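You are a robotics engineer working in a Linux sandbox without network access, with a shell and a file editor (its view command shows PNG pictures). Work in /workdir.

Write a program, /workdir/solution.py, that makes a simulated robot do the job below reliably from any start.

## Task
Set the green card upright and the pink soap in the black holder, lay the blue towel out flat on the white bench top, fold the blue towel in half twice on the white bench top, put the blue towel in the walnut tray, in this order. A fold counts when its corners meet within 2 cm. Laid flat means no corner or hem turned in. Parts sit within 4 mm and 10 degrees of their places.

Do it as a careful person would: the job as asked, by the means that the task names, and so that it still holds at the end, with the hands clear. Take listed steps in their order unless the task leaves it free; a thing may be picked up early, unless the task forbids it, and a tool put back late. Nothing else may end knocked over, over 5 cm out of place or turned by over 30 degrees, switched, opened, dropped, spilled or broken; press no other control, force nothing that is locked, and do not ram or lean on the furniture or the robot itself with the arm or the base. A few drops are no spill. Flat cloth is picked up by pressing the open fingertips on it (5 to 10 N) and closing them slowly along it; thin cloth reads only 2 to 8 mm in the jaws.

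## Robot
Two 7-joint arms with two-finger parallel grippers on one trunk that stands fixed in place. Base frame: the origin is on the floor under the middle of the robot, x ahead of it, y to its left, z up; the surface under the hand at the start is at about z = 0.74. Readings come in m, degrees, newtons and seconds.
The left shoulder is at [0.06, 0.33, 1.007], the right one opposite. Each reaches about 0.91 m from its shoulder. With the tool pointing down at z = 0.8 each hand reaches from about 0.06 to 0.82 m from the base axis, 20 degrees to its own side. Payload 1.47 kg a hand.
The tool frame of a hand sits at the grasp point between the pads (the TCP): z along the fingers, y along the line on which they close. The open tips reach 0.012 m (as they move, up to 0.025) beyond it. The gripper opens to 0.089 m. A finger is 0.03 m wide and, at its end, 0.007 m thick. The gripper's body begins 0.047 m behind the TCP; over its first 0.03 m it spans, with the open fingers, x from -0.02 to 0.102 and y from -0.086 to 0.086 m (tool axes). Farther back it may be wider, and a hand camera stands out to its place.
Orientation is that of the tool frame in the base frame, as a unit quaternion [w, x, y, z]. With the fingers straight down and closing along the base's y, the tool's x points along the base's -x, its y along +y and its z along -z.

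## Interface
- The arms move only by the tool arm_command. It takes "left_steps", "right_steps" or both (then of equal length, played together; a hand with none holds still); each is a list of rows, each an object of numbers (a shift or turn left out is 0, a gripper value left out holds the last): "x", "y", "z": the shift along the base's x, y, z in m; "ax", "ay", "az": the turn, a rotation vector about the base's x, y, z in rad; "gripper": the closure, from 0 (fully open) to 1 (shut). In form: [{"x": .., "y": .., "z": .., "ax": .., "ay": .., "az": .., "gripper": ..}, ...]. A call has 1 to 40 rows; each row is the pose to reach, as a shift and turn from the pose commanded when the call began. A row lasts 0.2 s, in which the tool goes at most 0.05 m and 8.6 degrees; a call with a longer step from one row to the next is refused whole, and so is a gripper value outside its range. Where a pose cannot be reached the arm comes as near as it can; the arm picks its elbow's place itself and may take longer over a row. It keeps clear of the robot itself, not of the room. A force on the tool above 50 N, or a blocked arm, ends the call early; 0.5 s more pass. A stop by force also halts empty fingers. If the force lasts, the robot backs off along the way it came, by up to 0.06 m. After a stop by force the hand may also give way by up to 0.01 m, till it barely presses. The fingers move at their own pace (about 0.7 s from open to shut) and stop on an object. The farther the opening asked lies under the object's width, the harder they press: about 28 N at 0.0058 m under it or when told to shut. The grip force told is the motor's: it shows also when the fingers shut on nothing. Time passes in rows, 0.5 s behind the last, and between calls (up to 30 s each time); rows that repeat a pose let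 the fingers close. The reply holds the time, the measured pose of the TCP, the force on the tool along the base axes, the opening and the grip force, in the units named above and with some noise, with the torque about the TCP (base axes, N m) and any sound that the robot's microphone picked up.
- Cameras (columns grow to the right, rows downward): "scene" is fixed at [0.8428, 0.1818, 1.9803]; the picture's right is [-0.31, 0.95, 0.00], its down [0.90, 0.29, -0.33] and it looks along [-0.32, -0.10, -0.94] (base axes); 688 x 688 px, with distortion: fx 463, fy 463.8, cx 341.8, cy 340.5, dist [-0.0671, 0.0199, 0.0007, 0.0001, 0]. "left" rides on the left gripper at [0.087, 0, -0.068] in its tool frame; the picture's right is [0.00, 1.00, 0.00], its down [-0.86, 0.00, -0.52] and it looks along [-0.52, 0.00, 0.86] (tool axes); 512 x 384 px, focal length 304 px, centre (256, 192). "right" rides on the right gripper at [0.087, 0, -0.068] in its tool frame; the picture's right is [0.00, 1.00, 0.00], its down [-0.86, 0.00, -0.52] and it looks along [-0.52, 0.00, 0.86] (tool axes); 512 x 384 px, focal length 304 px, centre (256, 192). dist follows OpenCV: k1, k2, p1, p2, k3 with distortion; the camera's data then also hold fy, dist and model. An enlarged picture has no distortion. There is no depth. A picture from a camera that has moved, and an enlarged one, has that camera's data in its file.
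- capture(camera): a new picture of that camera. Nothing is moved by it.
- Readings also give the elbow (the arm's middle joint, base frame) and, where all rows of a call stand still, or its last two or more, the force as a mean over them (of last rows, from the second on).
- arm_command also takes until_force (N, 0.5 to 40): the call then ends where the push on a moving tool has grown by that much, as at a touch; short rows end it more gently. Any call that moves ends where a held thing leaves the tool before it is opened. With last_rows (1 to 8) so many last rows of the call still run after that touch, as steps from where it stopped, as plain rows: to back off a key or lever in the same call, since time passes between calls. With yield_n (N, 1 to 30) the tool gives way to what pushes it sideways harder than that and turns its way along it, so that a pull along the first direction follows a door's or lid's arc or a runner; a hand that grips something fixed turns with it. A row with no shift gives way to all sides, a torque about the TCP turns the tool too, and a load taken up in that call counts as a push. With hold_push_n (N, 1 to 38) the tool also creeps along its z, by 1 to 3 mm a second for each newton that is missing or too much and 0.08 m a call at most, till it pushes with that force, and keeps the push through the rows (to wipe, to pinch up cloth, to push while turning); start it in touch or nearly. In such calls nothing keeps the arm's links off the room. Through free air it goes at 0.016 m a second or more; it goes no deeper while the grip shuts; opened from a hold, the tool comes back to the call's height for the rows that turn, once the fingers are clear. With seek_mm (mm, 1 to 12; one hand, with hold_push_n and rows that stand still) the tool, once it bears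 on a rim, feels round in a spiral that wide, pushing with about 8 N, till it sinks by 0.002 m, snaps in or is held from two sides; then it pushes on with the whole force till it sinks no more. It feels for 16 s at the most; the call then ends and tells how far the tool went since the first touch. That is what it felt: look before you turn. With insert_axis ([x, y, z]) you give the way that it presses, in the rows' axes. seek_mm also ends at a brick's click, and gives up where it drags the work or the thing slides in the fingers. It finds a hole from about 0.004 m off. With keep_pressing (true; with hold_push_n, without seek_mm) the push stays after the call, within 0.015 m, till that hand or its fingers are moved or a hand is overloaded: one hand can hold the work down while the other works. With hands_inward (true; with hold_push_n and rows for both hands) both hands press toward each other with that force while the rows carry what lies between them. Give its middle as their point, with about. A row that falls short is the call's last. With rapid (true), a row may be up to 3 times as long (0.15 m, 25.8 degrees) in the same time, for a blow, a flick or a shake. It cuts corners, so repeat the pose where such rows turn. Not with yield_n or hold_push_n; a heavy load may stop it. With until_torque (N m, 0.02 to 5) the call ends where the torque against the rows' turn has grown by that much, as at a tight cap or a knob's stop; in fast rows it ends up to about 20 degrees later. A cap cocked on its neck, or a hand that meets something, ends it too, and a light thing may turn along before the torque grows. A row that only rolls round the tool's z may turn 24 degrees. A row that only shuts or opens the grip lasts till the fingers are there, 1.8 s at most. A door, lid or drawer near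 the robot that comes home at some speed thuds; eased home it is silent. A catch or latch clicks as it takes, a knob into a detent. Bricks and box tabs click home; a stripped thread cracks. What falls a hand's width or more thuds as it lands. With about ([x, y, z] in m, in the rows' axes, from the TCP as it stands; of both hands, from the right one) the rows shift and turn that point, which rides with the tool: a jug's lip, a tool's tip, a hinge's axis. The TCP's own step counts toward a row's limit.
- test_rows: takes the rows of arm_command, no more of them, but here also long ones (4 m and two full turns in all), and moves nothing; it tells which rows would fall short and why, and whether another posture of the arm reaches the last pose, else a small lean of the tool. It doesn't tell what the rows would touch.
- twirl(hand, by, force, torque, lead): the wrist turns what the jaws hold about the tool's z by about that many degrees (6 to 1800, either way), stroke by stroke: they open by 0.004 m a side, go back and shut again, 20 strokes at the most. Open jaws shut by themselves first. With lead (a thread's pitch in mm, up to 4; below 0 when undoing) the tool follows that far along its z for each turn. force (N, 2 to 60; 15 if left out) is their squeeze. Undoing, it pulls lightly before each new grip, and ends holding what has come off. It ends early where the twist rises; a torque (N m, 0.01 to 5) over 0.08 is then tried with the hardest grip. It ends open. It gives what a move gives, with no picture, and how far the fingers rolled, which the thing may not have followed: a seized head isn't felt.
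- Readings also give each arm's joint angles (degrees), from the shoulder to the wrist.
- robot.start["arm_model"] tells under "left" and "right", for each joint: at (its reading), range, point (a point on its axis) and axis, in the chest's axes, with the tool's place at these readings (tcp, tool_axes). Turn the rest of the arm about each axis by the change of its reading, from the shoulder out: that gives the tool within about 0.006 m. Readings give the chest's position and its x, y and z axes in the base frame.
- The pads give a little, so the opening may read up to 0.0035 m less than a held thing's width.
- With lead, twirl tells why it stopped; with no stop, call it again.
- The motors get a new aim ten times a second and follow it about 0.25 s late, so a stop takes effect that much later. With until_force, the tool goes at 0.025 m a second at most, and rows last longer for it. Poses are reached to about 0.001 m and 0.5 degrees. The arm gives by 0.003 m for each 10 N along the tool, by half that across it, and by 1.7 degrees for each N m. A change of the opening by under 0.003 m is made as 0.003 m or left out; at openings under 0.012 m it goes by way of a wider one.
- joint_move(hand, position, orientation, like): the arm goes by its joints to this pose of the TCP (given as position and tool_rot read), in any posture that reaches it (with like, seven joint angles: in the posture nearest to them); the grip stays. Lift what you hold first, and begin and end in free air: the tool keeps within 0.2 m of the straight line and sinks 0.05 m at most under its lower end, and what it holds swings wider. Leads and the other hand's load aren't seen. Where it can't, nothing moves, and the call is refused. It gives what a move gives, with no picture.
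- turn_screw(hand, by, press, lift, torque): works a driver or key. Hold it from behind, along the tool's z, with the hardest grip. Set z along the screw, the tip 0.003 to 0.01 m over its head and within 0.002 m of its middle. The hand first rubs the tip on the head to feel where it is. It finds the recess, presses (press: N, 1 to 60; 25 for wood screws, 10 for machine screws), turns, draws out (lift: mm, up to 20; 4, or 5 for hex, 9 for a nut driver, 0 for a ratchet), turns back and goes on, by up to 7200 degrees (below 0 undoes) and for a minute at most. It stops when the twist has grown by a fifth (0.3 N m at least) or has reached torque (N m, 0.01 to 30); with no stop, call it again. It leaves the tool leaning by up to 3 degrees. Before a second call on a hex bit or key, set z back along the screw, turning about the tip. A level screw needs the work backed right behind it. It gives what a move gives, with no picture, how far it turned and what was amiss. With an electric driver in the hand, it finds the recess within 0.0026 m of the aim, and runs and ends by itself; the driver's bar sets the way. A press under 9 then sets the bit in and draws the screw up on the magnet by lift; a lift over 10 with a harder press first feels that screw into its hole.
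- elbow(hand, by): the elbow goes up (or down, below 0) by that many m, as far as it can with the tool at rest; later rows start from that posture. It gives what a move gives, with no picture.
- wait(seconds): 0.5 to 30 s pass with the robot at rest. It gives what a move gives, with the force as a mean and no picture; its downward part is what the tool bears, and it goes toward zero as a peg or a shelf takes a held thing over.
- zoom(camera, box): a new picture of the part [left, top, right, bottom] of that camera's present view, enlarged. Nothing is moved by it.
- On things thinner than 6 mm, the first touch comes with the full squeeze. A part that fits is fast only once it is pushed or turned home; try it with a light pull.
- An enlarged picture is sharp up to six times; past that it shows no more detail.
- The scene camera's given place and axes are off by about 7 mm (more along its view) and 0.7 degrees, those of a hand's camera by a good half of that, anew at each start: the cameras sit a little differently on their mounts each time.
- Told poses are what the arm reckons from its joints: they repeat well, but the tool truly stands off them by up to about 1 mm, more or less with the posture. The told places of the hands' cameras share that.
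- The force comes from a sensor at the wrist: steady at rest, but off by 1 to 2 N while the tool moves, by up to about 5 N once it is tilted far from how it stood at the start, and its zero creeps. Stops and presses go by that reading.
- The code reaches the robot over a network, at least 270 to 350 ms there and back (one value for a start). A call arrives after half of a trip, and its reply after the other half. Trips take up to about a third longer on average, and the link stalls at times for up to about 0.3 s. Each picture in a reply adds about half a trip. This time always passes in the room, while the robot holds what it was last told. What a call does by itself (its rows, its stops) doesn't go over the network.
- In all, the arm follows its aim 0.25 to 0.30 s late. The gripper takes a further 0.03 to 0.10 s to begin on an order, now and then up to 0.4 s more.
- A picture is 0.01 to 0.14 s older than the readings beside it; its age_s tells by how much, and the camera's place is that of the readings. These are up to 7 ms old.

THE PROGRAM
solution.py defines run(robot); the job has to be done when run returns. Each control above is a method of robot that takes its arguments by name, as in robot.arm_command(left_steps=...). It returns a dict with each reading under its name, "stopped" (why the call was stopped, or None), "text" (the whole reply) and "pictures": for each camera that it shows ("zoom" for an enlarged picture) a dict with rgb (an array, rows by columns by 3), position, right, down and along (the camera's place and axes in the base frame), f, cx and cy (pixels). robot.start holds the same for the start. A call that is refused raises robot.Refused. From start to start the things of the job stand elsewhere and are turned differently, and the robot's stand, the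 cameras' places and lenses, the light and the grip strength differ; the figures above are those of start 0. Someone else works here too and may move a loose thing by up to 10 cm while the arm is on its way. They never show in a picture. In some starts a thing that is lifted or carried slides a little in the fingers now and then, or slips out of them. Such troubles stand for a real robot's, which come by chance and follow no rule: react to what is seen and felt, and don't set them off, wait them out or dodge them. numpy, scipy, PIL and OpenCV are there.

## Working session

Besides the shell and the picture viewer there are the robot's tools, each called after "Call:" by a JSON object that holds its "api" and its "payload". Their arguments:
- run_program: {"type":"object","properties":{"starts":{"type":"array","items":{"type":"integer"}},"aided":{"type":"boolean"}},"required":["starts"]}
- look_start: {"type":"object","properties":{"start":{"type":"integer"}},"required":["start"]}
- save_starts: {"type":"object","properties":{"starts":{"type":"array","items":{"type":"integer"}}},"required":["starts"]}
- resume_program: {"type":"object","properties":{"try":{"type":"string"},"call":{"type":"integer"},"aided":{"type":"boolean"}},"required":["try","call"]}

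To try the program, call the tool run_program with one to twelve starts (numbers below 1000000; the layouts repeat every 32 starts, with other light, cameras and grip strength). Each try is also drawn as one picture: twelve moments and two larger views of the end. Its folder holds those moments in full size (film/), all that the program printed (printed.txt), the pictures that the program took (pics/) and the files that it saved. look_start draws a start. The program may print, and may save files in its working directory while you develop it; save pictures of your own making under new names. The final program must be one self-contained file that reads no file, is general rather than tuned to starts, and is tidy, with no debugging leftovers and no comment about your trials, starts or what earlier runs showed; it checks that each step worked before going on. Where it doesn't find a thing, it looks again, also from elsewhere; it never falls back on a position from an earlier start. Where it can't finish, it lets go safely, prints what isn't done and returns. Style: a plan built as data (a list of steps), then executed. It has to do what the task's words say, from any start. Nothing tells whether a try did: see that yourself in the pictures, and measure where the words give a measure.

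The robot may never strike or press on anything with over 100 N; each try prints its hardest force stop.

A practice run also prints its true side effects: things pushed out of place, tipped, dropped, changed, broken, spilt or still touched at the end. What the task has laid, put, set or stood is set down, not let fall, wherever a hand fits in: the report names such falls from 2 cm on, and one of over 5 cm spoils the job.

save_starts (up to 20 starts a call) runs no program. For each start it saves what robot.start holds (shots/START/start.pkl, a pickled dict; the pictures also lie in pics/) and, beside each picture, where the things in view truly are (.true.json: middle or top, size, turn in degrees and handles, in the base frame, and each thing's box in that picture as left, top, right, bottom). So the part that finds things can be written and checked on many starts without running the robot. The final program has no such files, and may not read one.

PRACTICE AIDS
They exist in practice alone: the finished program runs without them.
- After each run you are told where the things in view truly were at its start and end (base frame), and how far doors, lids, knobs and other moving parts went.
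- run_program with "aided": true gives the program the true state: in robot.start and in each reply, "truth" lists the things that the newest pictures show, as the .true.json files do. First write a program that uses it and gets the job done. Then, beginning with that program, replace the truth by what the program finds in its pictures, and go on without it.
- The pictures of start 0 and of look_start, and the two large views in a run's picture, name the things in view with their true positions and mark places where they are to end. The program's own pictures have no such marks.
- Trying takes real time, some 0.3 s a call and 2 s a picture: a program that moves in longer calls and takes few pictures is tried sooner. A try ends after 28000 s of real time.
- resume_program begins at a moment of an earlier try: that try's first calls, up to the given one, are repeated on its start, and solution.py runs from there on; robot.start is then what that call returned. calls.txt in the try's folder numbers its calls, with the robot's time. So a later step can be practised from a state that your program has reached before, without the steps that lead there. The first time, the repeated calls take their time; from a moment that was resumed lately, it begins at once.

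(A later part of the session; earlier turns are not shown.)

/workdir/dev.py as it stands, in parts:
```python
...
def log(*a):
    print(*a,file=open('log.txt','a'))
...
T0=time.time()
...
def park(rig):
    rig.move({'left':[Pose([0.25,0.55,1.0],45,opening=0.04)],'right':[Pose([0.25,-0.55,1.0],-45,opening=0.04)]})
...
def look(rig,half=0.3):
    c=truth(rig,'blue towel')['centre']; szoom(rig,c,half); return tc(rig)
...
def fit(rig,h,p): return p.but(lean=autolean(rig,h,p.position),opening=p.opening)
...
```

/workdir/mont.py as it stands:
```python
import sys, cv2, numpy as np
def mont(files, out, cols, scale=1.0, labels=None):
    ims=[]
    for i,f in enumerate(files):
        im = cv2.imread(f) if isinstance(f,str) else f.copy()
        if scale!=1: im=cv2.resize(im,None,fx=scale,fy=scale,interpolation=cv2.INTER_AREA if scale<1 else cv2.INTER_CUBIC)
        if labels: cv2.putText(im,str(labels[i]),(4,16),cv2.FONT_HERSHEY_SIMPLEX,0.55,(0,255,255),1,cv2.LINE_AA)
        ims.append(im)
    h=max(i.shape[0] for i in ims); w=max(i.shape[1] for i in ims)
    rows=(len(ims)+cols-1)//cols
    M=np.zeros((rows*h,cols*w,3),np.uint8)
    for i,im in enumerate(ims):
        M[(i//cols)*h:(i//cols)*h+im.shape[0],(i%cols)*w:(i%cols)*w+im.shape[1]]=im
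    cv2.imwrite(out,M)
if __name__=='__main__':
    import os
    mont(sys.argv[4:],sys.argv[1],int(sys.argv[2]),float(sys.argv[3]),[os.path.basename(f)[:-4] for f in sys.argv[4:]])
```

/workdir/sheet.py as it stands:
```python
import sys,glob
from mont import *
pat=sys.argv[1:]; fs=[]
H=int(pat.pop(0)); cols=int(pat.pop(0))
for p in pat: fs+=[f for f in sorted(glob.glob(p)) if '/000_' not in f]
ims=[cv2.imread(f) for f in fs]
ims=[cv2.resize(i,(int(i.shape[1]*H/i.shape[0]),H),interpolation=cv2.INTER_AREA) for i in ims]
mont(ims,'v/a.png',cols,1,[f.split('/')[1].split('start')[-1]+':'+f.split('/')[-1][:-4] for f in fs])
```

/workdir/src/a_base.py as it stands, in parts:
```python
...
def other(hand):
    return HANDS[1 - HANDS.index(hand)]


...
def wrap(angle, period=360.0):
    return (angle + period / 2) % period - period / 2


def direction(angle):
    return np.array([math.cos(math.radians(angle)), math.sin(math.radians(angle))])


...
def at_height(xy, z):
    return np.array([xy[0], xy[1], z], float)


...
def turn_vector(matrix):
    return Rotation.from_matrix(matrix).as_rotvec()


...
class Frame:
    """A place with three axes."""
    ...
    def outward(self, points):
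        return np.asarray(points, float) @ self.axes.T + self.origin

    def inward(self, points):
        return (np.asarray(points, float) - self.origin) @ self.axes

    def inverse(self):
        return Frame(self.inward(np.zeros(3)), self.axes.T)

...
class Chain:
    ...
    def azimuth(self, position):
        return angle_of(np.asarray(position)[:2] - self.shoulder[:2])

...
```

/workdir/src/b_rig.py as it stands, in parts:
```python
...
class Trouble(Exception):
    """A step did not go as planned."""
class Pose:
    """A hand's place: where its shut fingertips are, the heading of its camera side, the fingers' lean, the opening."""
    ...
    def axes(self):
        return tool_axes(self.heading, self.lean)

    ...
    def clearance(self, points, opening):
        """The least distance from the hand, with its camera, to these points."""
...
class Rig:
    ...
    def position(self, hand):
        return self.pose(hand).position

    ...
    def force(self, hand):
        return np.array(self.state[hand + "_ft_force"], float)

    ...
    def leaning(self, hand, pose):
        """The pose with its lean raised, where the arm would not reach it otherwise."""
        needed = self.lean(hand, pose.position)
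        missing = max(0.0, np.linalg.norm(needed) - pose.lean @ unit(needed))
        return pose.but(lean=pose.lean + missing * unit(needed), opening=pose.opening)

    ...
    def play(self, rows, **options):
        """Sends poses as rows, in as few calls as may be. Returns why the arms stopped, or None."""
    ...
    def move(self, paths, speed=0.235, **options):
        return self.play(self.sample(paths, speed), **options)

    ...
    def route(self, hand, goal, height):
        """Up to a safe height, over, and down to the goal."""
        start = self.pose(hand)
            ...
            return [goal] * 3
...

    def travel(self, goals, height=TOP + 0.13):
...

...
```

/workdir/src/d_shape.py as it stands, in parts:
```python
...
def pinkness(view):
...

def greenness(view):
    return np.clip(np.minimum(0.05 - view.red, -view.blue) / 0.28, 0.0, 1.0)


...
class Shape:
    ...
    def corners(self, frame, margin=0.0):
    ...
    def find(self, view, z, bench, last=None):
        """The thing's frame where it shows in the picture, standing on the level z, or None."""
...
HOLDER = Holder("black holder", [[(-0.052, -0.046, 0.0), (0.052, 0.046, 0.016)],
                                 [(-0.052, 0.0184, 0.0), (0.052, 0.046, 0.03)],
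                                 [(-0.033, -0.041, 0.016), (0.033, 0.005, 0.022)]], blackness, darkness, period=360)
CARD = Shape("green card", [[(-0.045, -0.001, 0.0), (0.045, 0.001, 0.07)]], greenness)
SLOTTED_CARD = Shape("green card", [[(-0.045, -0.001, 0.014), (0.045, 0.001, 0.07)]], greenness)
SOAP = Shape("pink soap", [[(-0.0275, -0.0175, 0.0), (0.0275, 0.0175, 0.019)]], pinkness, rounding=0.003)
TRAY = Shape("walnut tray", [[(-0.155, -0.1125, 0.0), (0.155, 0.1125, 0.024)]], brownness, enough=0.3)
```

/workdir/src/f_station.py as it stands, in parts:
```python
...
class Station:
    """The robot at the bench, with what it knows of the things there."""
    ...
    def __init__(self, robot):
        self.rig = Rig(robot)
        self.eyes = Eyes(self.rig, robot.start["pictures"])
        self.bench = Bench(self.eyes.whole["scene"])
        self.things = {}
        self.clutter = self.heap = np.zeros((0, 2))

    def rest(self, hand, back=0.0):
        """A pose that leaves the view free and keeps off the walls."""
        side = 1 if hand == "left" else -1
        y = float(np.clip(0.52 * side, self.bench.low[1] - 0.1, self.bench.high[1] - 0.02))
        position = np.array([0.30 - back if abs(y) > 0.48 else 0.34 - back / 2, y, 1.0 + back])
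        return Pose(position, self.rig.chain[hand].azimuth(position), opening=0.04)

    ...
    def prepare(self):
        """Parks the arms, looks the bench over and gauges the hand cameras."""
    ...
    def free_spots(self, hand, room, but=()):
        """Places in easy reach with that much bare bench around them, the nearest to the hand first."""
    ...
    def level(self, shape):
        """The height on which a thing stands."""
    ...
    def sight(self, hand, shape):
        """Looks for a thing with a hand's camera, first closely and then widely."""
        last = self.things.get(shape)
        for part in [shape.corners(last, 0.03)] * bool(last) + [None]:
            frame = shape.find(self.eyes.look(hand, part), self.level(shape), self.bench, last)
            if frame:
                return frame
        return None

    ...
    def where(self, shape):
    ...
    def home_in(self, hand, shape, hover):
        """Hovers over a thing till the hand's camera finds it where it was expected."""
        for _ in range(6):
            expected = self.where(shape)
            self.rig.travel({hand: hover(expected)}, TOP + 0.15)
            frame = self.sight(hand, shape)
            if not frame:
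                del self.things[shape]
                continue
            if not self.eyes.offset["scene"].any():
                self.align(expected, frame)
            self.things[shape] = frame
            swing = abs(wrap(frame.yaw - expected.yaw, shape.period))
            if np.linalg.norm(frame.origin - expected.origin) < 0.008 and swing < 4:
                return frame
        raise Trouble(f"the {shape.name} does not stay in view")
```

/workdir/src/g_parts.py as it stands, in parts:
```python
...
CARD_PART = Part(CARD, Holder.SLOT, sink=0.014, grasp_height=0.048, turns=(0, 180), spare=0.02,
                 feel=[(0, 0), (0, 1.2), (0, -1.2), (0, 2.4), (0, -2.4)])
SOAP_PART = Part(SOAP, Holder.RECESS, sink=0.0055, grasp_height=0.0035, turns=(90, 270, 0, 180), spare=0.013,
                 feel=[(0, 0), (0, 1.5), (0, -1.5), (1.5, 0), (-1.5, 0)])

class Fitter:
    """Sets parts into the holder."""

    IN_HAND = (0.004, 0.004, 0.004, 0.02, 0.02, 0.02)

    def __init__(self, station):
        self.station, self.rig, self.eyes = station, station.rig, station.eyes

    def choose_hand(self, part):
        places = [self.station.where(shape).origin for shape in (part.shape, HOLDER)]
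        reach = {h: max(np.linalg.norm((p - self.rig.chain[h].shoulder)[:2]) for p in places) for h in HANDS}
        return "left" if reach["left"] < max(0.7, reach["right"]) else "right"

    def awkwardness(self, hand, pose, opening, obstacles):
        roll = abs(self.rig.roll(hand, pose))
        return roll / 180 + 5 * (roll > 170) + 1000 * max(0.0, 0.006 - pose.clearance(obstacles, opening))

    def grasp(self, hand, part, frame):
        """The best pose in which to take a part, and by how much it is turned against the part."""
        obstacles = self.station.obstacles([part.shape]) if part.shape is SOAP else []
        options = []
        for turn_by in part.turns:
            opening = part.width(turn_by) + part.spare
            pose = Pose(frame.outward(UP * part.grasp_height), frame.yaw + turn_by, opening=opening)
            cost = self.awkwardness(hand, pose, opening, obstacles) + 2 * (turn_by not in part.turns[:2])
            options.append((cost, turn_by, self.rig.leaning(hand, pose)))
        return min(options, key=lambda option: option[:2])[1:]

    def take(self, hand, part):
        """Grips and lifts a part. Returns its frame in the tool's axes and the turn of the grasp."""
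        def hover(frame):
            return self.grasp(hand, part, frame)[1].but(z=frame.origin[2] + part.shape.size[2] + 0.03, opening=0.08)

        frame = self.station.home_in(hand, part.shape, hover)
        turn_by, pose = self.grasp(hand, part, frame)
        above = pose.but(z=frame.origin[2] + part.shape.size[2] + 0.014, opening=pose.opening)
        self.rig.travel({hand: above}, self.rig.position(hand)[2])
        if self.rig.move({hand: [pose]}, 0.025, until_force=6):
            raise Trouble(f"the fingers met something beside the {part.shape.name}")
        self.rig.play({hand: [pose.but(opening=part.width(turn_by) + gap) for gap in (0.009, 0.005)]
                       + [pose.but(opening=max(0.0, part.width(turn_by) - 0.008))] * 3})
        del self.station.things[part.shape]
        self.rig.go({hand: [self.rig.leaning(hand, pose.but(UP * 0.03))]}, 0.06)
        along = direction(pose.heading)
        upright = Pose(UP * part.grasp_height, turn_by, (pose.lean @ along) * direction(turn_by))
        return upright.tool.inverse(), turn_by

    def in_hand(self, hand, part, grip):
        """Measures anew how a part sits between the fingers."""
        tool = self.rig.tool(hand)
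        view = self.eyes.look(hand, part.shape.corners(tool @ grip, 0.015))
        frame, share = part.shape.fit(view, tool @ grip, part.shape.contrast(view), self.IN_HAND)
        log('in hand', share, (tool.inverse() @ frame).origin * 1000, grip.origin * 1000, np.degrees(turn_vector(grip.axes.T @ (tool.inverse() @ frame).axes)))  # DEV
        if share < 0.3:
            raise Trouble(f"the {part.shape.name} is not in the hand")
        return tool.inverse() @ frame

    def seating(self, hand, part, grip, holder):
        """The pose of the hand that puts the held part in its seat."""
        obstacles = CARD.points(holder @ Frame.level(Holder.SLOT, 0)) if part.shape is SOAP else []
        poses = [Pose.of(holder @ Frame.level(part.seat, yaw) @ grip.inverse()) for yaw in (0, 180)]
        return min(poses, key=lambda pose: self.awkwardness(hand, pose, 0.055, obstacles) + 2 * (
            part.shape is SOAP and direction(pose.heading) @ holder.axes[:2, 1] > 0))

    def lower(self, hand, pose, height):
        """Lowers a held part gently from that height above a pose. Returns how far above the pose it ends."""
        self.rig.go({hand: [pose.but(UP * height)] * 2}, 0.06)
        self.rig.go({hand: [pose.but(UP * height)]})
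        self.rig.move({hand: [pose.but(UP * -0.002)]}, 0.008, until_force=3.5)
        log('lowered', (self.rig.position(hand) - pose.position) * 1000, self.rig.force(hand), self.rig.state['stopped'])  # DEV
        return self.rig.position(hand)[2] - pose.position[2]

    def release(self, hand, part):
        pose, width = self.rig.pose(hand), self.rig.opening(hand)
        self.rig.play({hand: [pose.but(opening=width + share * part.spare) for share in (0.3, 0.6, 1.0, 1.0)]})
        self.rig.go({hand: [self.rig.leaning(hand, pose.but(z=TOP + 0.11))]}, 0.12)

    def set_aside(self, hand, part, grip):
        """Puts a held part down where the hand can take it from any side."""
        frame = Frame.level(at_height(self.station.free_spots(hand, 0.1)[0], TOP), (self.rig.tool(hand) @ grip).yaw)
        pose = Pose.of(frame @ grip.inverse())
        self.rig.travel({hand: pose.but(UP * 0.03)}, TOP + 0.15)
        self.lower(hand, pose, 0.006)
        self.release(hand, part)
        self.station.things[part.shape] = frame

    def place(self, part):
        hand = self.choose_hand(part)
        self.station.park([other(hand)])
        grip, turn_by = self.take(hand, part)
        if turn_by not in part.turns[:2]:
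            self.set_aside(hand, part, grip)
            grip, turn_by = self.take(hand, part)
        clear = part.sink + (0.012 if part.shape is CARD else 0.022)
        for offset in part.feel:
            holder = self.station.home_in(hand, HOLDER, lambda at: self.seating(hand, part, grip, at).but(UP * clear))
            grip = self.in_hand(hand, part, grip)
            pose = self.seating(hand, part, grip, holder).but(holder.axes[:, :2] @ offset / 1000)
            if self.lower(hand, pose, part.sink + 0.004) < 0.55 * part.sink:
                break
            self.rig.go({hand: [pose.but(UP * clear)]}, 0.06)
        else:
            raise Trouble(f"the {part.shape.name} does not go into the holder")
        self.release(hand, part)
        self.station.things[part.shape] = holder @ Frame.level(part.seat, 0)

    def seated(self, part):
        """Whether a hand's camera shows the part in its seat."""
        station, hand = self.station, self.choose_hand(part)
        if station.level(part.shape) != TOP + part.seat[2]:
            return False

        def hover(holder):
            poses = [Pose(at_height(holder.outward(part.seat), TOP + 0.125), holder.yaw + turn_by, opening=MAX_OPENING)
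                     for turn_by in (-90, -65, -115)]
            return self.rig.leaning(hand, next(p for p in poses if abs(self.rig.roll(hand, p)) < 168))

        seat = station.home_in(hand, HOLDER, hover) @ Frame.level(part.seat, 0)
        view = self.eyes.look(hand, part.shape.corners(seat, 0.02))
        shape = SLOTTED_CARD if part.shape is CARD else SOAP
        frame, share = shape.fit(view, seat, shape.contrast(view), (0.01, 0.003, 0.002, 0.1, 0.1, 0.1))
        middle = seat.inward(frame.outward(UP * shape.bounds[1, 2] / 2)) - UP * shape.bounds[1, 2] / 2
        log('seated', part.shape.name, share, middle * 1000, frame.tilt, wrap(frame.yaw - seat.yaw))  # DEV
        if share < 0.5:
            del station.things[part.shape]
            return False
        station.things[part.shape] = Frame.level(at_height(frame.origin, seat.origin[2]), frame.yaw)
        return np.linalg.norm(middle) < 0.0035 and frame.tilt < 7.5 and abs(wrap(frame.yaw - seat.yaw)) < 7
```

```bash
cd /workdir && ls runs/043_start34/pics | grep png | tail -14 | tr '\n' ' '; ls runs/043_start41/pics | grep png | tr '\n' ' '; tail -4 runs/043_start61/calls.txt; python3 sheet.py 300 4 $(ls runs/043_start34/pics/*.png | tail -4) $(ls runs/043_start41/pics/*.png | tail -12 | head -8)
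```

```text
061_zoom.png 063_left.png 065_zoom.png 066_zoom.png 069_zoom.png 070_left.png 073_zoom.png 074_zoom.png 076_zoom.png 077_left.png 080_zoom.png 081_zoom.png 084_zoom.png 085_left.png 000_left.png 000_right.png 000_scene.png 004_scene.png 005_zoom.png 006_zoom.png 008_left.png 012_left.png 016_right.png 018_right.png 022_zoom.png 025_zoom.png 032_zoom.png 034_zoom.png 043_zoom.png 044_zoom.png 047_zoom.png 055_zoom.png 056_zoom.png 063_zoom.png 064_zoom.png 072_zoom.png 073_zoom.png 080_zoom.png 081_zoom.png 088_zoom.png 089_zoom.png 23 45.5 s arm_command
24 47.3 s arm_command
25 48.6 s arm_command
26 51.1 s arm_command
```

View /workdir/v/a.png

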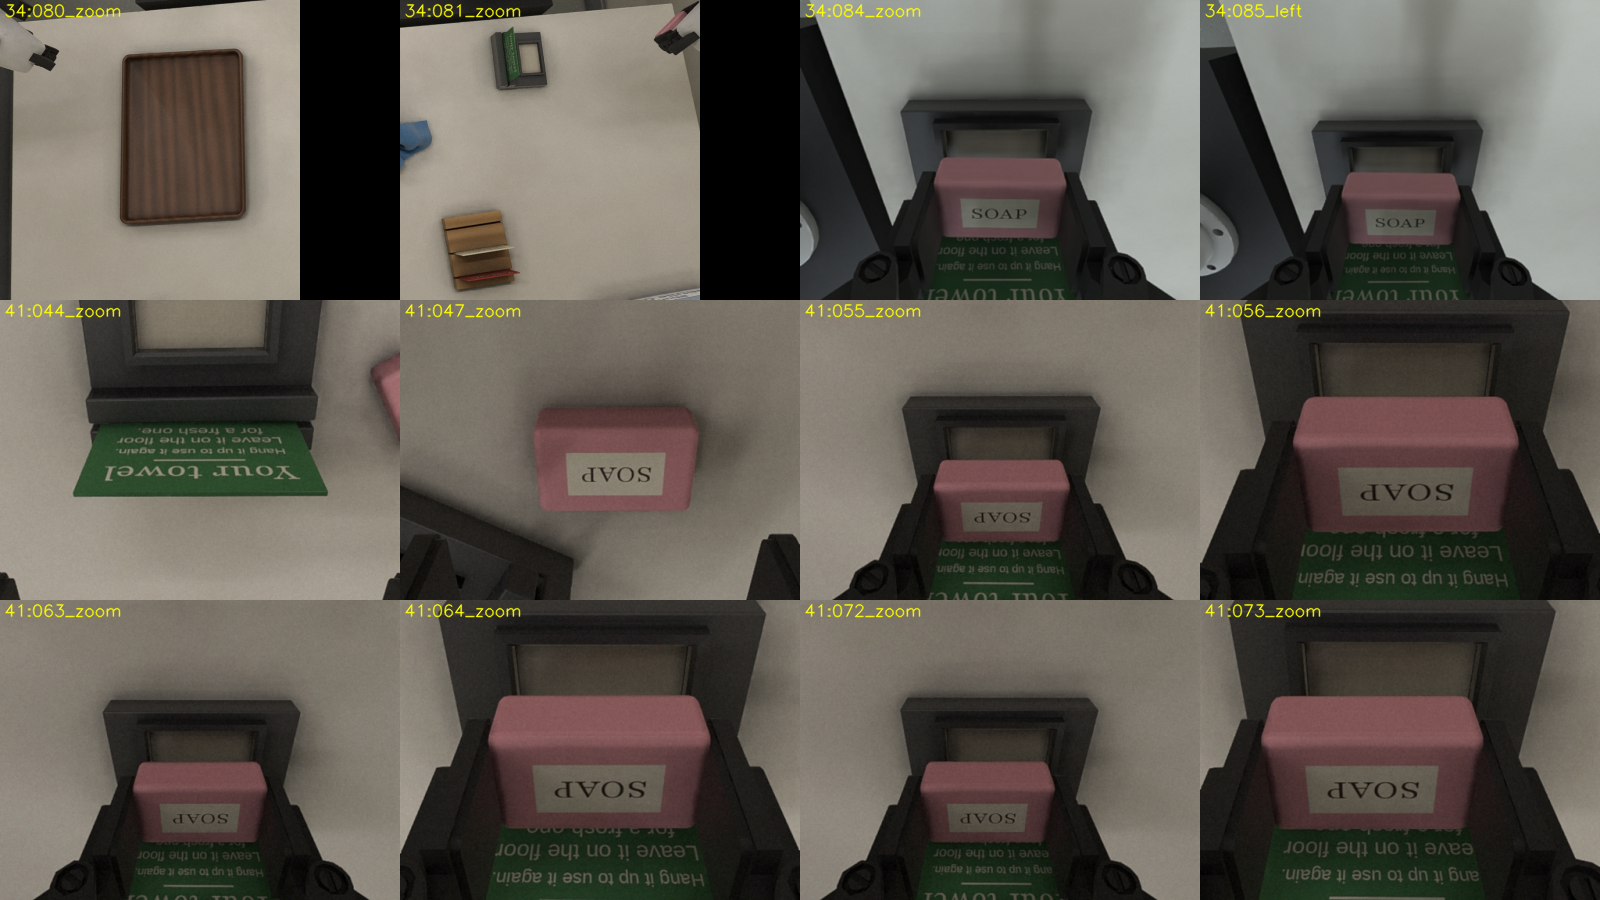

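```bash
cd /workdir && python3 sheet.py 260 4 runs/043_start41/pics/0{08,12}_left.png runs/043_start41/pics/01{6,8}_right.png runs/043_start61/film/*1[12]*.png; ls runs/043_start61/ runs/043_start61/film; head -c 1500 runs/043_start61/printed.txt
```

```text
runs/043_start61/:
calls.txt
film
film.png
log.txt
pics
printed.txt
solution.py

runs/043_start61/film:
00_0s.png
01_8s.png
02_8s.png
03_8s.png
04_16s.png
05_22s.png
06_30s.png
07_36s.png
08_41s.png
09_41s.png
10_47s.png
11_51s.png
```

View /workdir/v/a.png

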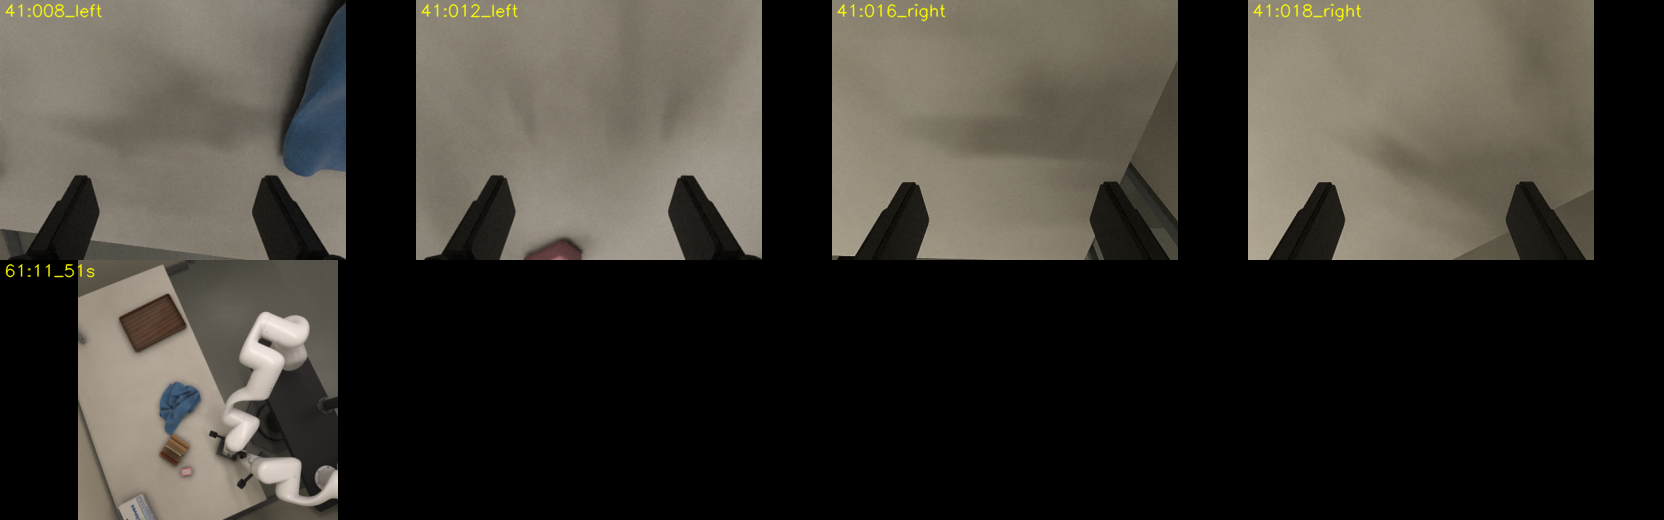

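```bash
cd /workdir && python3 - <<'E'
def sub(f,*pairs):
    s=open(f).read()
    for a,b in zip(pairs[::2],pairs[1::2]):
        assert s.count(a)==1,(f,a,s.count(a))
        s=s.replace(a,b)
    open(f,'w').write(s)
open('ed.py','w').write('''def sub(f,*pairs):
    f='/workdir/src/'+f if '/' not in f else f
    s=open(f).read()
    for a,b in zip(pairs[::2],pairs[1::2]):
        assert s.count(a)==1,(f,a,s.count(a))
        s=s.replace(a,b)
    open(f,'w').write(s)
''')
sub('src/c_view.py','''            dark = part < (np.percentile(part, 2) + np.median(part)) / 2
''','''            labels = ndimage.label(part < (np.percentile(part, 2) + np.median(part)) / 2)[0]
            dark = labels == np.argmax(np.bincount(labels[-1, 60:-60], minlength=2)[1:]) + 1
''')
sub('src/d_shape.py','''def greenness(view):''','''def lit_pinkness(view):
    return pinkness(view) * np.clip(view.shade / 0.5, 0.0, 1.0) ** 2


def greenness(view):''','pinkness, rounding=0.003','lit_pinkness, rounding=0.003')
sub('src/f_station.py','''        self.things = {}
        self.clutter = self''','''        self.things, self.held = {}, {}
        self.clutter = self''',
'''azimuth(position), opening=0.04)''','''azimuth(position), opening=None if hand in self.held else 0.04)''',
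'''            frame = shape.find(self.eyes.look(hand, part), self.level(shape), self.bench, last)
''','''            view = self.eyes.look(hand, part)
            if hand in self.held:
                load, grip = self.held[hand]
                view.hide(load.corners(self.rig.tool(hand) @ grip, 0.002))
            frame = shape.find(view, self.level(shape), self.bench, last)
''',
'''            expected = self.where(shape)
''','''            expected = self.where(shape)
            self.park([other(hand)])
''')
s=open('src/g_parts.py').read()
a=s.index("class Fitter:")
s=s[:a]+'''class Fitter:
    """Sets parts into the holder."""

    def __init__(self, station):
        self.station, self.rig, self.eyes = station, station.rig, station.eyes

    def choose_hand(self, part):
        places = [self.station.where(shape).origin for shape in (part.shape, HOLDER)]
        reach = {h: max(np.linalg.norm((p - self.rig.chain[h].shoulder)[:2]) for p in places) for h in HANDS}
        return "left" if reach["left"] < max(0.69, reach["right"]) else "right"

    def awkwardness(self, hand, pose, opening, obstacles):
        roll = abs(self.rig.roll(hand, pose))
        return roll / 180 + 5 * (roll > 170) + 1000 * max(0.0, 0.006 - pose.clearance(obstacles, opening))

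    def grasp(self, hand, part, frame):
        """The best pose in which to take a part, and by how much it is turned against the part."""
        obstacles = self.station.obstacles([part.shape]) if part.shape is SOAP else []
        options = []
        for turn_by in part.turns:
            opening = part.width(turn_by) + part.spare
            pose = Pose(frame.outward(UP * part.grasp_height), frame.yaw + turn_by, opening=opening)
            cost = self.awkwardness(hand, pose, opening, obstacles) + 2 * (turn_by not in part.turns[:2])
            options.append((cost, turn_by, self.rig.leaning(hand, pose)))
        return min(options, key=lambda option: option[:2])[1:]

    def take(self, hand, part):
        """Grips and lifts a part. Returns whether this grasp will do for setting it in."""
        def hover(frame):
            height = max(frame.origin[2] + part.shape.size[2] + 0.03, TOP + 0.09)
            return self.grasp(hand, part, frame)[1].but(z=height, opening=0.075)

        frame = self.station.home_in(hand, part.shape, hover)
        turn_by, pose = self.grasp(hand, part, frame)
        above = pose.but(z=frame.origin[2] + part.shape.size[2] + 0.008, opening=pose.opening)
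        self.rig.go({hand: self.rig.route(hand, above.but(z=self.rig.position(hand)[2], opening=pose.opening), 0) + [above]}, 0.12)
        if self.rig.move({hand: [pose]}, 0.025, until_force=6):
            raise Trouble(f"the fingers met something beside the {part.shape.name}")
        self.rig.play({hand: [pose.but(opening=part.width(turn_by) + gap) for gap in (0.009, 0.005)]
                       + [pose.but(opening=max(0.0, part.width(turn_by) - 0.008))] * 3})
        upright = Pose(UP * part.grasp_height, turn_by, (pose.lean @ direction(pose.heading)) * direction(turn_by))
        self.station.held[hand] = part.shape, upright.tool.inverse()
        self.rig.go({hand: [self.rig.leaning(hand, pose.but(UP * 0.03))]}, 0.06)
        del self.station.things[part.shape]
        return turn_by in part.turns[:2]

    def measure_grip(self, hand, part):
        """Sees anew how a part sits between the fingers."""
        tool = self.rig.tool(hand)
        expected = tool @ self.station.held[hand][1]
        view = self.eyes.look(hand, part.shape.corners(expected, 0.012))
        if part.shape is SOAP:
            view.clear[:] = 1
        frame, share = part.shape.fit(view, expected, part.shape.contrast(view), (0.004, 0.004, 0.002, 0.02, 0.02, 0.005))
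        log('in hand', share, (tool.inverse() @ frame).origin * 1000, np.degrees(turn_vector(expected.axes.T @ frame.axes)))  # DEV
        if share < 0.3:
            raise Trouble(f"the {part.shape.name} is not in the hand")
        self.station.held[hand] = part.shape, tool.inverse() @ frame

    def seating(self, hand, part, holder):
        """The pose of the hand that puts the held part in its seat."""
        def cost(pose):
            if part.shape is CARD:
                return self.awkwardness(hand, pose, 0.0, [])
            return self.awkwardness(hand, pose, 0.0, []) + 2 * (direction(pose.heading) @ holder.axes[:2, 1] > 0)

        grip = self.station.held[hand][1]
        return min((Pose.of(holder @ Frame.level(part.seat, yaw) @ grip.inverse()) for yaw in (0, 180)), key=cost)

    def lower(self, hand, pose, height):
        """Lowers a held part, gently from that height above a pose on. Returns how far above the pose it ends."""
        start = pose.but(UP * height)
        self.rig.go({hand: [pose.but(z=self.rig.position(hand)[2]), start, start]}, 0.08)
        self.rig.go({hand: [start]})
        self.rig.move({hand: [pose.but(UP * -0.002)]}, 0.008, until_force=3.5)
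        log('lowered', (self.rig.position(hand) - pose.position) * 1000, self.rig.force(hand), str(self.rig.state['stopped'])[:20])  # DEV
        return self.rig.position(hand)[2] - pose.position[2]

    def release(self, hand, part, frame):
        pose, width = self.rig.pose(hand), self.rig.opening(hand)
        self.rig.play({hand: [pose.but(opening=width + share * part.spare) for share in (0.3, 0.6, 1.0, 1.0)]})
        del self.station.held[hand]
        self.station.things[part.shape] = frame
        self.rig.go({hand: [self.rig.leaning(hand, pose.but(z=TOP + 0.11))]}, 0.12)

    def set_aside(self, hand, part):
        """Puts a held part down where the hand can take it from any side."""
        grip = self.station.held[hand][1]
        frame = Frame.level(at_height(self.station.free_spots(hand, 0.1)[0], TOP), (self.rig.tool(hand) @ grip).yaw)
        pose = Pose.of(frame @ grip.inverse())
        self.rig.travel({hand: pose.but(UP * 0.03)}, TOP + 0.13)
        self.lower(hand, pose, 0.006)
        self.release(hand, part, frame)

    def place(self, part):
        hand = self.choose_hand(part)
        if not self.take(hand, part):
            self.set_aside(hand, part)
            self.take(hand, part)
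        for offset in part.feel:
            holder = self.station.home_in(hand, HOLDER, lambda at: self.seating(hand, part, at).but(z=TOP + 0.1))
            self.measure_grip(hand, part)
            pose = self.seating(hand, part, holder).but(holder.axes[:, :2] @ offset / 1000)
            if self.lower(hand, pose, part.sink + 0.004) < 0.55 * part.sink:
                return self.release(hand, part, holder @ Frame.level(part.seat, 0))
            self.rig.go({hand: [pose.but(z=TOP + 0.1)]}, 0.08)
        raise Trouble(f"the {part.shape.name} does not go into the holder")

'''+s[s.index("    def seated("):]
open('src/g_parts.py','w').write(s)
E
cat >> dev.py <<'E'

import pickle, traceback
_call=Rig.call
def _counted(self,control,**a):
    r=_call(self,control,**a); self.n=getattr(self,'n',0)+1
    if control=='arm_command' and ('short' in r['text'] or 'not reach' in r['text']): log('   TEXT',self.n,r['text'][:300].replace('\n',' '))
    return r
Rig.call=_counted
SHAPES={s.name:s for s in (HOLDER,CARD,SOAP,TRAY)}
def checkpoint(st,tag='',extra=None):
    n=st.rig.n; log(f'[{st.rig.state["clock"]:.0f} rt{time.time()-T0:.0f}] CK {n} {tag}')
    pickle.dump(dict(n=n,pics=st.pics,mount={h:(f.origin,f.axes) for h,f in st.eyes.mount.items()},cast=st.eyes.cast,offset=st.eyes.offset,low=st.bench.low,
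        things={s.name:(f.origin,f.axes) for s,f in st.things.items()},held={h:(s.name,g.origin,g.axes) for h,(s,g) in st.held.items()},clutter=st.clutter,heap=st.heap,extra=extra,clock=st.rig.state['clock'],tcp=st.rig.tool('left').origin),open(f'ck_{n}.pkl','wb'))
def station(robot):
    if robot.start['clock']<0.01:
        st=Station(robot); st.pics=robot.start['pictures']; st.extra=None; return st,True
    for f in sorted(glob.glob('/workdir/runs/*/ck_*.pkl'),reverse=True):
        if f.split('/')[3].split('_start')[1].split('_')[0]!=os.getcwd().split('_start')[1].split('_')[0]: continue
        d=pickle.load(open(f,'rb'))
        if abs(d['clock']-robot.start['clock'])<1.5 and np.linalg.norm(d['tcp']-robot.start['left_position'])<0.003: break
    else: raise Exception('no checkpoint %s'%robot.start['clock'])
    log('resumed',f)
    robot.start['pictures']=d['pics']; st=Station(robot); st.pics=d['pics']; st.rig.n=d['n']
    st.eyes.mount={h:Frame(*v) for h,v in d['mount'].items()}; st.eyes.cast=d['cast']; st.eyes.offset=d['offset']; st.bench.low=d['low']
    st.things={SHAPES[n]:Frame(*v) for n,v in d['things'].items()}; st.held={h:(SHAPES[n],Frame(o,a)) for h,(n,o,a) in d['held'].items()}
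    st.clutter=d['clutter']; st.heap=d['heap']; st.extra=d['extra']; return st,False
E
cat > solution.py <<'E'
exec(open('/workdir/dev.py').read())
def run(robot):
    try:
        st,fresh=station(robot); st.prepare(); checkpoint(st,'prepared')
        F=Fitter(st)
        for part in (CARD_PART,SOAP_PART):
          for k in range(3):
            try: F.place(part)
            except Trouble as e:
                log('TROUBLE',e); st.held.clear(); st.rig.grip({h:0.03 for h in HANDS}); continue
            ok=F.seated(part)
            T={t['name']:t for t in st.rig.state['truth']}; H=T['black holder']; hf=Frame.level([*H['centre'][:2],TOP],H['yaw']); t=T[part.shape.name]
            log('  TRUE',ok,(hf.inward(t['centre'])-part.seat-UP*part.shape.size[2]/2)*1000,t['tilt'],wrap(t['yaw']-H['yaw'],180))
            if ok: break
        st.park(); checkpoint(st,'parts done')
    except Exception: log(traceback.format_exc())
E
```

```text
(no output)
```

Call:
{"api": "run_program", "payload": {"starts": [34,37,50,61], "aided": true}}

```text
start 34: the program ran to its end; ended at 177 s after 101 calls; force stops 0; side effects: none; picture: runs/044_start34/film.png
truly, at the start (base frame, m): black holder middle [0.267, 0.375, 0.755], turned 178.0 degrees; green card middle [0.566, 0.242, 0.783], turned -87.0 degrees; pink soap middle [0.379, 0.397, 0.749], turned -124.0 degrees; blue towel middle [0.366, 0.051, 0.763], its own corners [[0.279, -0.007, 0.743], [0.441, -0.019, 0.743], [0.366, 0.184, 0.743], [0.297, -0.022, 0.766]], 27% lying open; white bench top top [0.529, 0.0, 0.74], turned -90.0 degrees; tray top [0.427, -0.377, 0.745], turned -92.0 degrees; cream card middle [0.608, 0.244, 0.783], turned -87.0 degrees; red card middle [0.65, 0.246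, 0.783], turned -87.0 degrees; oak card rack middle [0.608, 0.244, 0.751], turned -87.0 degrees
truly, at the end (base frame, m): black holder middle [0.267, 0.375, 0.755], turned 178.0 degrees; green card middle [0.267, 0.341, 0.791], turned -2.0 degrees; pink soap middle [0.268, 0.394, 0.765], turned -2.0 degrees; blue towel middle [0.366, 0.051, 0.763], its own corners [[0.279, -0.007, 0.743], [0.441, -0.019, 0.743], [0.366, 0.184, 0.743], [0.297, -0.022, 0.766]], 27% lying open; white bench top top [0.529, 0.0, 0.74], turned -90.0 degrees; tray top [0.427, -0.377, 0.745], turned -92.0 degrees; walnut tray middle [0.427, -0.377, 0.752], turned -92.0 degrees

start 37: the program ran to its end; ended at 227 s after 132 calls; force stops 0; side effects: none; picture: runs/044_start37/film.png
truly, at the start (base frame, m): black holder middle [0.378, 0.298, 0.755], turned 55.0 degrees; green card middle [0.507, 0.414, 0.783], turned -103.0 degrees; pink soap middle [0.405, 0.423, 0.749], turned -99.0 degrees; blue towel middle [0.479, 0.01, 0.759], its own corners [[0.418, -0.01, 0.743], [0.527, -0.092, 0.743], [0.576, 0.16, 0.744], [0.36, 0.003, 0.758]], 32% lying open; white bench top top [0.629, 0.0, 0.74], turned -90.0 degrees; tray top [0.528, -0.333, 0.745], turned -70.0 degrees; cream card middle [0.548, 0.405, 0.783], turned -103.0 degrees; red card middle [0.589, 0.395, 0.783], turned -103.0 degrees; oak card rack middle [0.548, 0.405, 0.751], turned -103.0 degrees; walnut tray middle [0.528, -0.333, 0.752], turned -70.0 degrees
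truly, at the end (base frame, m): black holder middle [0.378, 0.299, 0.755], turned 56.0 degrees; green card middle [0.348, 0.316, 0.791], turned -124.0 degrees; pink soap middle [0.393, 0.288, 0.765], turned -124.0 degrees; blue towel middle [0.479, 0.01, 0.759], its own corners [[0.418, -0.01, 0.743], [0.527, -0.092, 0.743], [0.576, 0.16, 0.744], [0.36, 0.003, 0.758]], 32% lying open; white bench top top [0.629, 0.0, 0.74], turned -90.0 degrees; tray top [0.528, -0.333, 0.745], turned -70.0 degrees; cream card middle [0.549, 0.405, 0.783], turned -103.0 degrees; oak card rack middle [0.549, 0.405, 0.751], turned -103.0 degrees; red card middle [0.59, 0.395, 0.783], turned -103.0 degrees; walnut tray middle [0.528, -0.333, 0.752], turned -70.0 degrees

start 50: the program ran to its end; ended at 206 s after 119 calls; force stops 0; side effects: none; picture: runs/044_start50/film.png
truly, at the start (base frame, m): black holder middle [0.375, 0.327, 0.755], turned 20.0 degrees; green card middle [0.586, 0.4, 0.783], turned -118.0 degrees; pink soap middle [0.393, 0.44, 0.749], turned 114.0 degrees; blue towel middle [0.482, 0.09, 0.761], its own corners [[0.405, 0.053, 0.743], [0.551, 0.006, 0.743], [0.531, 0.248, 0.743], [0.359, 0.046, 0.762]], 28% lying open; white bench top top [0.629, 0.0, 0.74], turned -90.0 degrees; tray top [0.511, -0.291, 0.745], turned -63.0 degrees; cream card middle [0.623, 0.38, 0.783], turned -118.0 degrees; walnut tray middle [0.511, -0.291, 0.752], turned -63.0 degrees; red card middle [0.66, 0.36, 0.783], turned -118.0 degrees; oak card rack middle [0.623, 0.38, 0.751], turned -118.0 degrees
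truly, at the end (base frame, m): black holder middle [0.375, 0.327, 0.755], turned 20.0 degrees; green card middle [0.367, 0.357, 0.791], turned -160.0 degrees; pink soap middle [0.381, 0.31, 0.765], turned 20.0 degrees; blue towel middle [0.482, 0.09, 0.761], its own corners [[0.405, 0.053, 0.743], [0.551, 0.006, 0.743], [0.531, 0.248, 0.743], [0.359, 0.046, 0.762]], 28% lying open; white bench top top [0.629, 0.0, 0.74], turned -90.0 degrees; tray top [0.511, -0.291, 0.745], turned -63.0 degrees; walnut tray middle [0.511, -0.291, 0.752], turned -63.0 degrees; cream card middle [0.623, 0.38, 0.783], turned -118.0 degrees; oak card rack middle [0.623, 0.38, 0.751], turned -118.0 degrees

start 61: the program ran to its end; ended at 221 s after 131 calls; force stops 0; side effects: none; picture: runs/044_start61/film.png
truly, at the start (base frame, m): black holder middle [0.453, -0.002, 0.755], turned 137.0 degrees; green card middle [0.67, -0.126, 0.783], turned -56.0 degrees; pink soap middle [0.69, 0.018, 0.749], turned 166.0 degrees; blue towel middle [0.596, -0.31, 0.762], its own corners [[0.519, -0.314, 0.743], [0.633, -0.405, 0.743], [0.697, -0.177, 0.743], [0.48, -0.308, 0.79]], 27% lying open; white bench top top [0.729, -0.4, 0.74], turned -90.0 degrees; tray top [0.561, -0.777, 0.745], turned -85.0 degrees; walnut tray middle [0.561, -0.777, 0.752], turned -85.0 degrees
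truly, at the end (base frame, m): black holder middle [0.454, -0.002, 0.755], turned 137.0 degrees; green card middle [0.429, -0.023, 0.791], turned -43.0 degrees; pink soap middle [0.466, 0.01, 0.765], turned 138.0 degrees; blue towel middle [0.596, -0.31, 0.762], its own corners [[0.519, -0.314, 0.743], [0.633, -0.405, 0.743], [0.697, -0.177, 0.743], [0.48, -0.309, 0.79]], 27% lying open; white bench top top [0.729, -0.4, 0.74], turned -90.0 degrees; tray top [0.561, -0.777, 0.745], turned -85.0 degrees
```

```bash
cd /workdir && tail -n 40 runs/044_*/log.txt | cut -c1-320
```

```text
==> runs/044_start34/log.txt <==
[24 rt25] CK 11 prepared
in hand 1.0 [ 2.5007  0.1718 72.7745] [-0.1257 -0.1704 -0.0043]
lowered [ 0.3055 -0.1105  0.2334] [-0.2  0.2  0.7] stopped in row 13 (l
seated green card 1.0 [-1.4313  0.2766 -0.1627] 5.815768259783653 -0.1799894901355401
  TRUE True [-1.1866  1.7793  0.    ] 3 0.0
in hand 0.8307317293607271 [ 1.835   0.8102 26.7489] [ 0.8804  0.1677 -0.006 ]
lowered [0.5142 0.0648 1.0795] [-0.5 -0.2  1. ] stopped in row 8 (le
seated pink soap 1.0 [-0.0674  0.7957  1.3539] 14.964883794561763 0.27626374871553594
  TRUE False [-0.3363 -1.0233 -1.    ] 0 0.0
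in hand 0.760323744553786 [ 1.6762  0.682  28.0086] [ 0.6898  0.174  -0.0021]
lowered [0.4288 0.2304 4.0103] [-0.5 -0.4  0. ] stopped in row 5 (le
in hand 0.7617727426382211 [ 1.5628  0.4921 27.983 ] [ 0.4871 -0.0391  0.0077]
lowered [0.4788 0.0661 3.9565] [-0.2  0.6  0. ] stopped in row 6 (le
in hand 0.8512092003455529 [ 1.123   1.1415 28.4426] [0.5383 0.1122 0.0048]
lowered [0.4773 0.1434 4.2985] [ 0.3 -0.3  0.4] stopped in row 6 (le
in hand 0.82023438673753 [ 1.0953  0.6769 28.6998] [ 0.396   0.1102 -0.0003]
lowered [0.5875 0.4424 0.9543] [0.3 0.5 0.9] stopped in row 8 (le
seated pink soap 1.0 [0.9366 0.2262 1.1445] 13.898233598940797 -0.17082243861949564
  TRUE False [ 0.6631 -0.9884 -1.    ] 0 0.0
in hand 0.8319840064415565 [ 1.0538  0.704  27.9466] [ 0.8649 -0.1543  0.012 ]
lowered [ 0.3103 -0.1745  1.0756] [0.1 0.3 0.3] stopped in row 8 (le
seated pink soap 1.0 [-0.4019  0.5078  1.4593] 13.942369221381702 0.3894272593993833
  TRUE False [-0.3363 -1.0233 -1.    ] 0 0.0
[177 rt222] CK 101 parts done

==> runs/044_start37/log.txt <==
[24 rt24] CK 11 prepared
in hand 1.0 [ 0.4054  0.4931 72.8887] [-0.5135 -0.0492 -0.0061]
lowered [-0.1581 -0.2939  0.3192] [0.5 0.2 0.8] stopped in row 13 (l
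seated green card 1.0 [-3.5806 -0.6499 -0.1252] 2.172044583514982 -0.2515121476959905
  TRUE False [-3.5273  0.7326  0.    ] 0 0.0
in hand 1.0 [ 1.5904 -0.0307 72.7563] [0.3605 0.1395 0.0017]
lowered [ 0.7639 -0.1232  1.2498] [0.2 0.3 0.4] stopped in row 13 (l
seated green card 1.0 [-2.8238  0.5058  0.0172] 5.37805606400538 -0.10291281727791102
  TRUE True [-3.5112  1.6182  0.    ] 3 0.0
lowered [ 0.1312  0.7902 -0.0998] [0.1 0.  0.3] stopped in row 6 (le
in hand 0.7716728210449219 [-1.0604  0.6247 28.0435] [ 0.5361  0.0045 -0.0165]
lowered [0.2062 0.1079 0.0476] [0.3 0.6 0.9] stopped in row 7 (le
seated pink soap 1.0 [ 0.3468 -0.9253  1.0535] 14.693955409028783 -0.3295691563514822
  TRUE False [-0.7315 -0.5867 -1.    ] 0 -1.0
in hand 0.7735799936147837 [ 0.0466  0.8648 28.1495] [ 0.4421 -0.2827  0.003 ]
lowered [ 1.0002 -0.4215  5.0561] [ 2.4 -1.   0.6] stopped in row 6 (le
in hand 0.7810813316932091 [ 0.6684  0.7047 28.0972] [ 0.4237 -0.0711  0.0043]
lowered [ 0.7482 -0.2561  0.3214] [0.1 0.2 1.8] stopped in row 8 (le
seated pink soap 1.0 [ 0.5925 -2.4946  0.4747] 12.495800143919332 -0.16377300065317968
  TRUE False [ 0.3674  1.3607 -1.    ] 0 -1.0
in hand 0.7652971707857572 [ 0.4736  0.4914 28.128 ] [ 0.5548 -0.2657  0.0108]
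lowered [ 1.5156 -0.3698  4.8819] [ 2.1 -1.6  0.4] stopped in row 6 (le
in hand 0.8038797231820913 [ 0.1627  0.5331 28.4731] [ 0.4136 -0.0314 -0.0035]
lowered [ 0.3947 -0.0413  6.3379] [ 0.7  0.  -0.7] stopped in row 4 (le
in hand 0.7777742826021634 [-0.3879  0.4136 28.6015] [ 0.3409 -0.1801  0.005 ]
lowered [-0.5935  0.3519  2.7014] [ 0.2 -0.1 -0.3] stopped in row 7 (le
seated pink soap 1.0 [ 0.348  -3.618  -0.0704] 13.423551599097085 0.2532851688781079
  TRUE False [-0.7315 -0.5867 -1.    ] 0 0.0
[226 rt285] CK 132 parts done

==> runs/044_start50/log.txt <==
[22 rt23] CK 11 prepared
TROUBLE the black holder does not stay in view
in hand 0.9104477611940298 [ 0.2047  0.0367 73.0794] [ 0.3483 -0.1666  0.0383]
lowered [ 0.1217  0.3326 14.0229] [-0.5  0.5  0.1] stopped in row 5 (le
in hand 0.8805970149253731 [ 0.922  -0.4694 73.129 ] [-0.4267 -0.2309 -0.055 ]
lowered [ 0.3082 -0.3485  0.9784] [ 0.  -0.3  0.2] stopped in row 13 (l
seated green card 1.0 [ 2.3935 -1.3825  0.4166] 1.2785743780910808 -0.059681719878852846
  TRUE True [ 2.7431 -1.2731  0.    ] 0 0.0
lowered [-0.1562  0.0517  0.2003] [ 0.4 -0.3  0.1] stopped in row 6 (le
in hand 0.8 [-0.0841 -0.4186 28.0487] [ 0.5472 -0.2303  0.0059]
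lowered [-0.1123  0.4222  0.0504] [0.2 0.  0.7] stopped in row 8 (le
seated pink soap 0.9153846153846154 [-0.5989 -0.2302  1.041 ] 0.4954406186376226 0.5309826767534105
  TRUE True [-0.1762 -0.0269 -1.    ] 0 0.0
[205 rt309] CK 119 parts done

==> runs/044_start61/log.txt <==
[22 rt23] CK 11 prepared
in hand 1.0 [ 3.2716  1.1515 73.1115] [ 0.5828 -0.1179  0.131 ]
lowered [0.0021 0.1751 0.4873] [0.1 0.2 0.6] stopped in row 13 (r
seated green card 1.0 [ 5.2342 -1.7728 -0.2368] 1.0342156621100398 0.015764830306210342
  TRUE False [ 4.6439 -0.523   0.    ] 0 0.0
in hand 1.0 [ 1.497   0.2211 72.9827] [ 0.669  -0.0455  0.2255]
lowered [-0.2253  0.5072 -0.4795] [0.5 0.  0.2] stopped in row 13 (l
seated green card 0.9925373134328358 [ 4.1417 -1.3012 -0.4848] 1.1544627684794346 -0.37807623085626574
  TRUE False [ 3.7837 -0.5348  0.    ] 0 -1.0
in hand 1.0 [ 1.1709  0.6    72.9754] [ 0.7955 -0.1151  0.1893]
lowered [ 0.1414  0.0428 -0.4754] [ 0.5 -0.3  0.1] stopped in row 13 (l
seated green card 1.0 [ 3.8799 -1.2382 -0.4726] 1.4887225751198927 -0.1767412445490777
  TRUE False [ 3.7837 -0.5348  0.    ] 0 -1.0
in hand 0.7411464397723858 [-2.4065 -0.1714 27.9454] [ 0.9453 -0.3405  0.0282]
lowered [0.0817 0.3927 6.6245] [0.1 0.3 0.1] stopped in row 4 (le
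in hand 0.7987352811373197 [-2.7005  0.5677 29.1652] [ 0.5339 -0.2547  0.0249]
lowered [-0.148  -0.9538  1.4924] [-0.4 -1.   0.3] stopped in row 8 (le
seated pink soap 1.0 [-0.5469  2.8629  0.2584] 15.654810524273756 -0.20935704929837584
  TRUE False [-0.9622 -0.3596 -1.    ] 0 -1.0
in hand 0.7384615384615385 [ 0.6559  0.4837 28.8938] [ 0.6008  0.3679 -0.0097]
lowered [-0.4694 -0.6788  4.3106] [-0.8 -1.  -0.1] stopped in row 7 (le
in hand 0.7538461538461538 [ 0.5893  0.5608 28.9145] [ 0.5845 -0.0095  0.0123]
lowered [-0.0236 -0.7677  2.9022] [-0.7 -1.6  0.4] stopped in row 8 (le
seated pink soap 1.0 [-0.8583  4.3186  0.4881] 16.248898914839025 0.07881540814480559
  TRUE False [-0.6416 -0.3736 -1.    ] 0 0.0
in hand 0.7375156696026142 [ 1.2197  0.2899 29.2116] [ 0.6426  0.2959 -0.0043]
lowered [-0.1095 -0.6311 -0.2965] [0.5 0.2 0.1] stopped in row 8 (le
seated pink soap 1.0 [-0.6328  4.7272  0.3746] 14.427456889064404 0.3093480577109915
  TRUE False [-0.5923  1.0398 -1.    ] 0 1.0
[221 rt275] CK 131 parts done
```

```bash
cd /workdir && ls runs/044_start50/pics | grep png | tr '\n' ' '; cat runs/044_start50/pics/$(ls runs/044_start50/pics | grep 'zoom.json' | sed -n 6p); ls runs/044_start50/pics | sed -n 20,26p; python3 sheet.py 280 4 $(ls runs/044_start50/pics/*.png | sed -n 11,18p)
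```

```text
000_left.png 000_right.png 000_scene.png 004_scene.png 005_zoom.png 006_zoom.png 008_left.png 013_right.png 017_zoom.png 019_zoom.png 027_zoom.png 028_left.png 031_zoom.png 032_zoom.png 033_zoom.png 034_zoom.png 035_scene.png 038_zoom.png 040_zoom.png 042_left.png 044_zoom.png 045_zoom.png 046_zoom.png 048_zoom.png 049_scene.png 052_zoom.png 055_zoom.png 056_left.png 058_zoom.png 059_zoom.png 060_zoom.png 062_zoom.png 063_scene.png 066_zoom.png 070_zoom.png 071_zoom.png 072_zoom.png 073_zoom.png 074_scene.png 077_zoom.png 079_zoom.png 087_zoom.png 088_left.png 089_zoom.png 096_zoom.png 097_zoom.png 106_zoom.png 107_zoom.png 111_zoom.png 113_zoom.png 127_zoom.png 135_zoom.png 136_zoom.png 144_zoom.png 145_zoom.png {"position": [0.728, -0.2396, 1.8498], "right": [0.5717, 0.8204, 0.0], "down": [0.7732, -0.5388, -0.3344], "along": [-0.2743, 0.1912, -0.9424], "f": 1047.7, "cx": 627.9, "cy": 9.1, "age_s": 0.08}019_zoom.png
027_zoom.json
027_zoom.png
028_left.json
028_left.png
031_zoom.json
031_zoom.png
```

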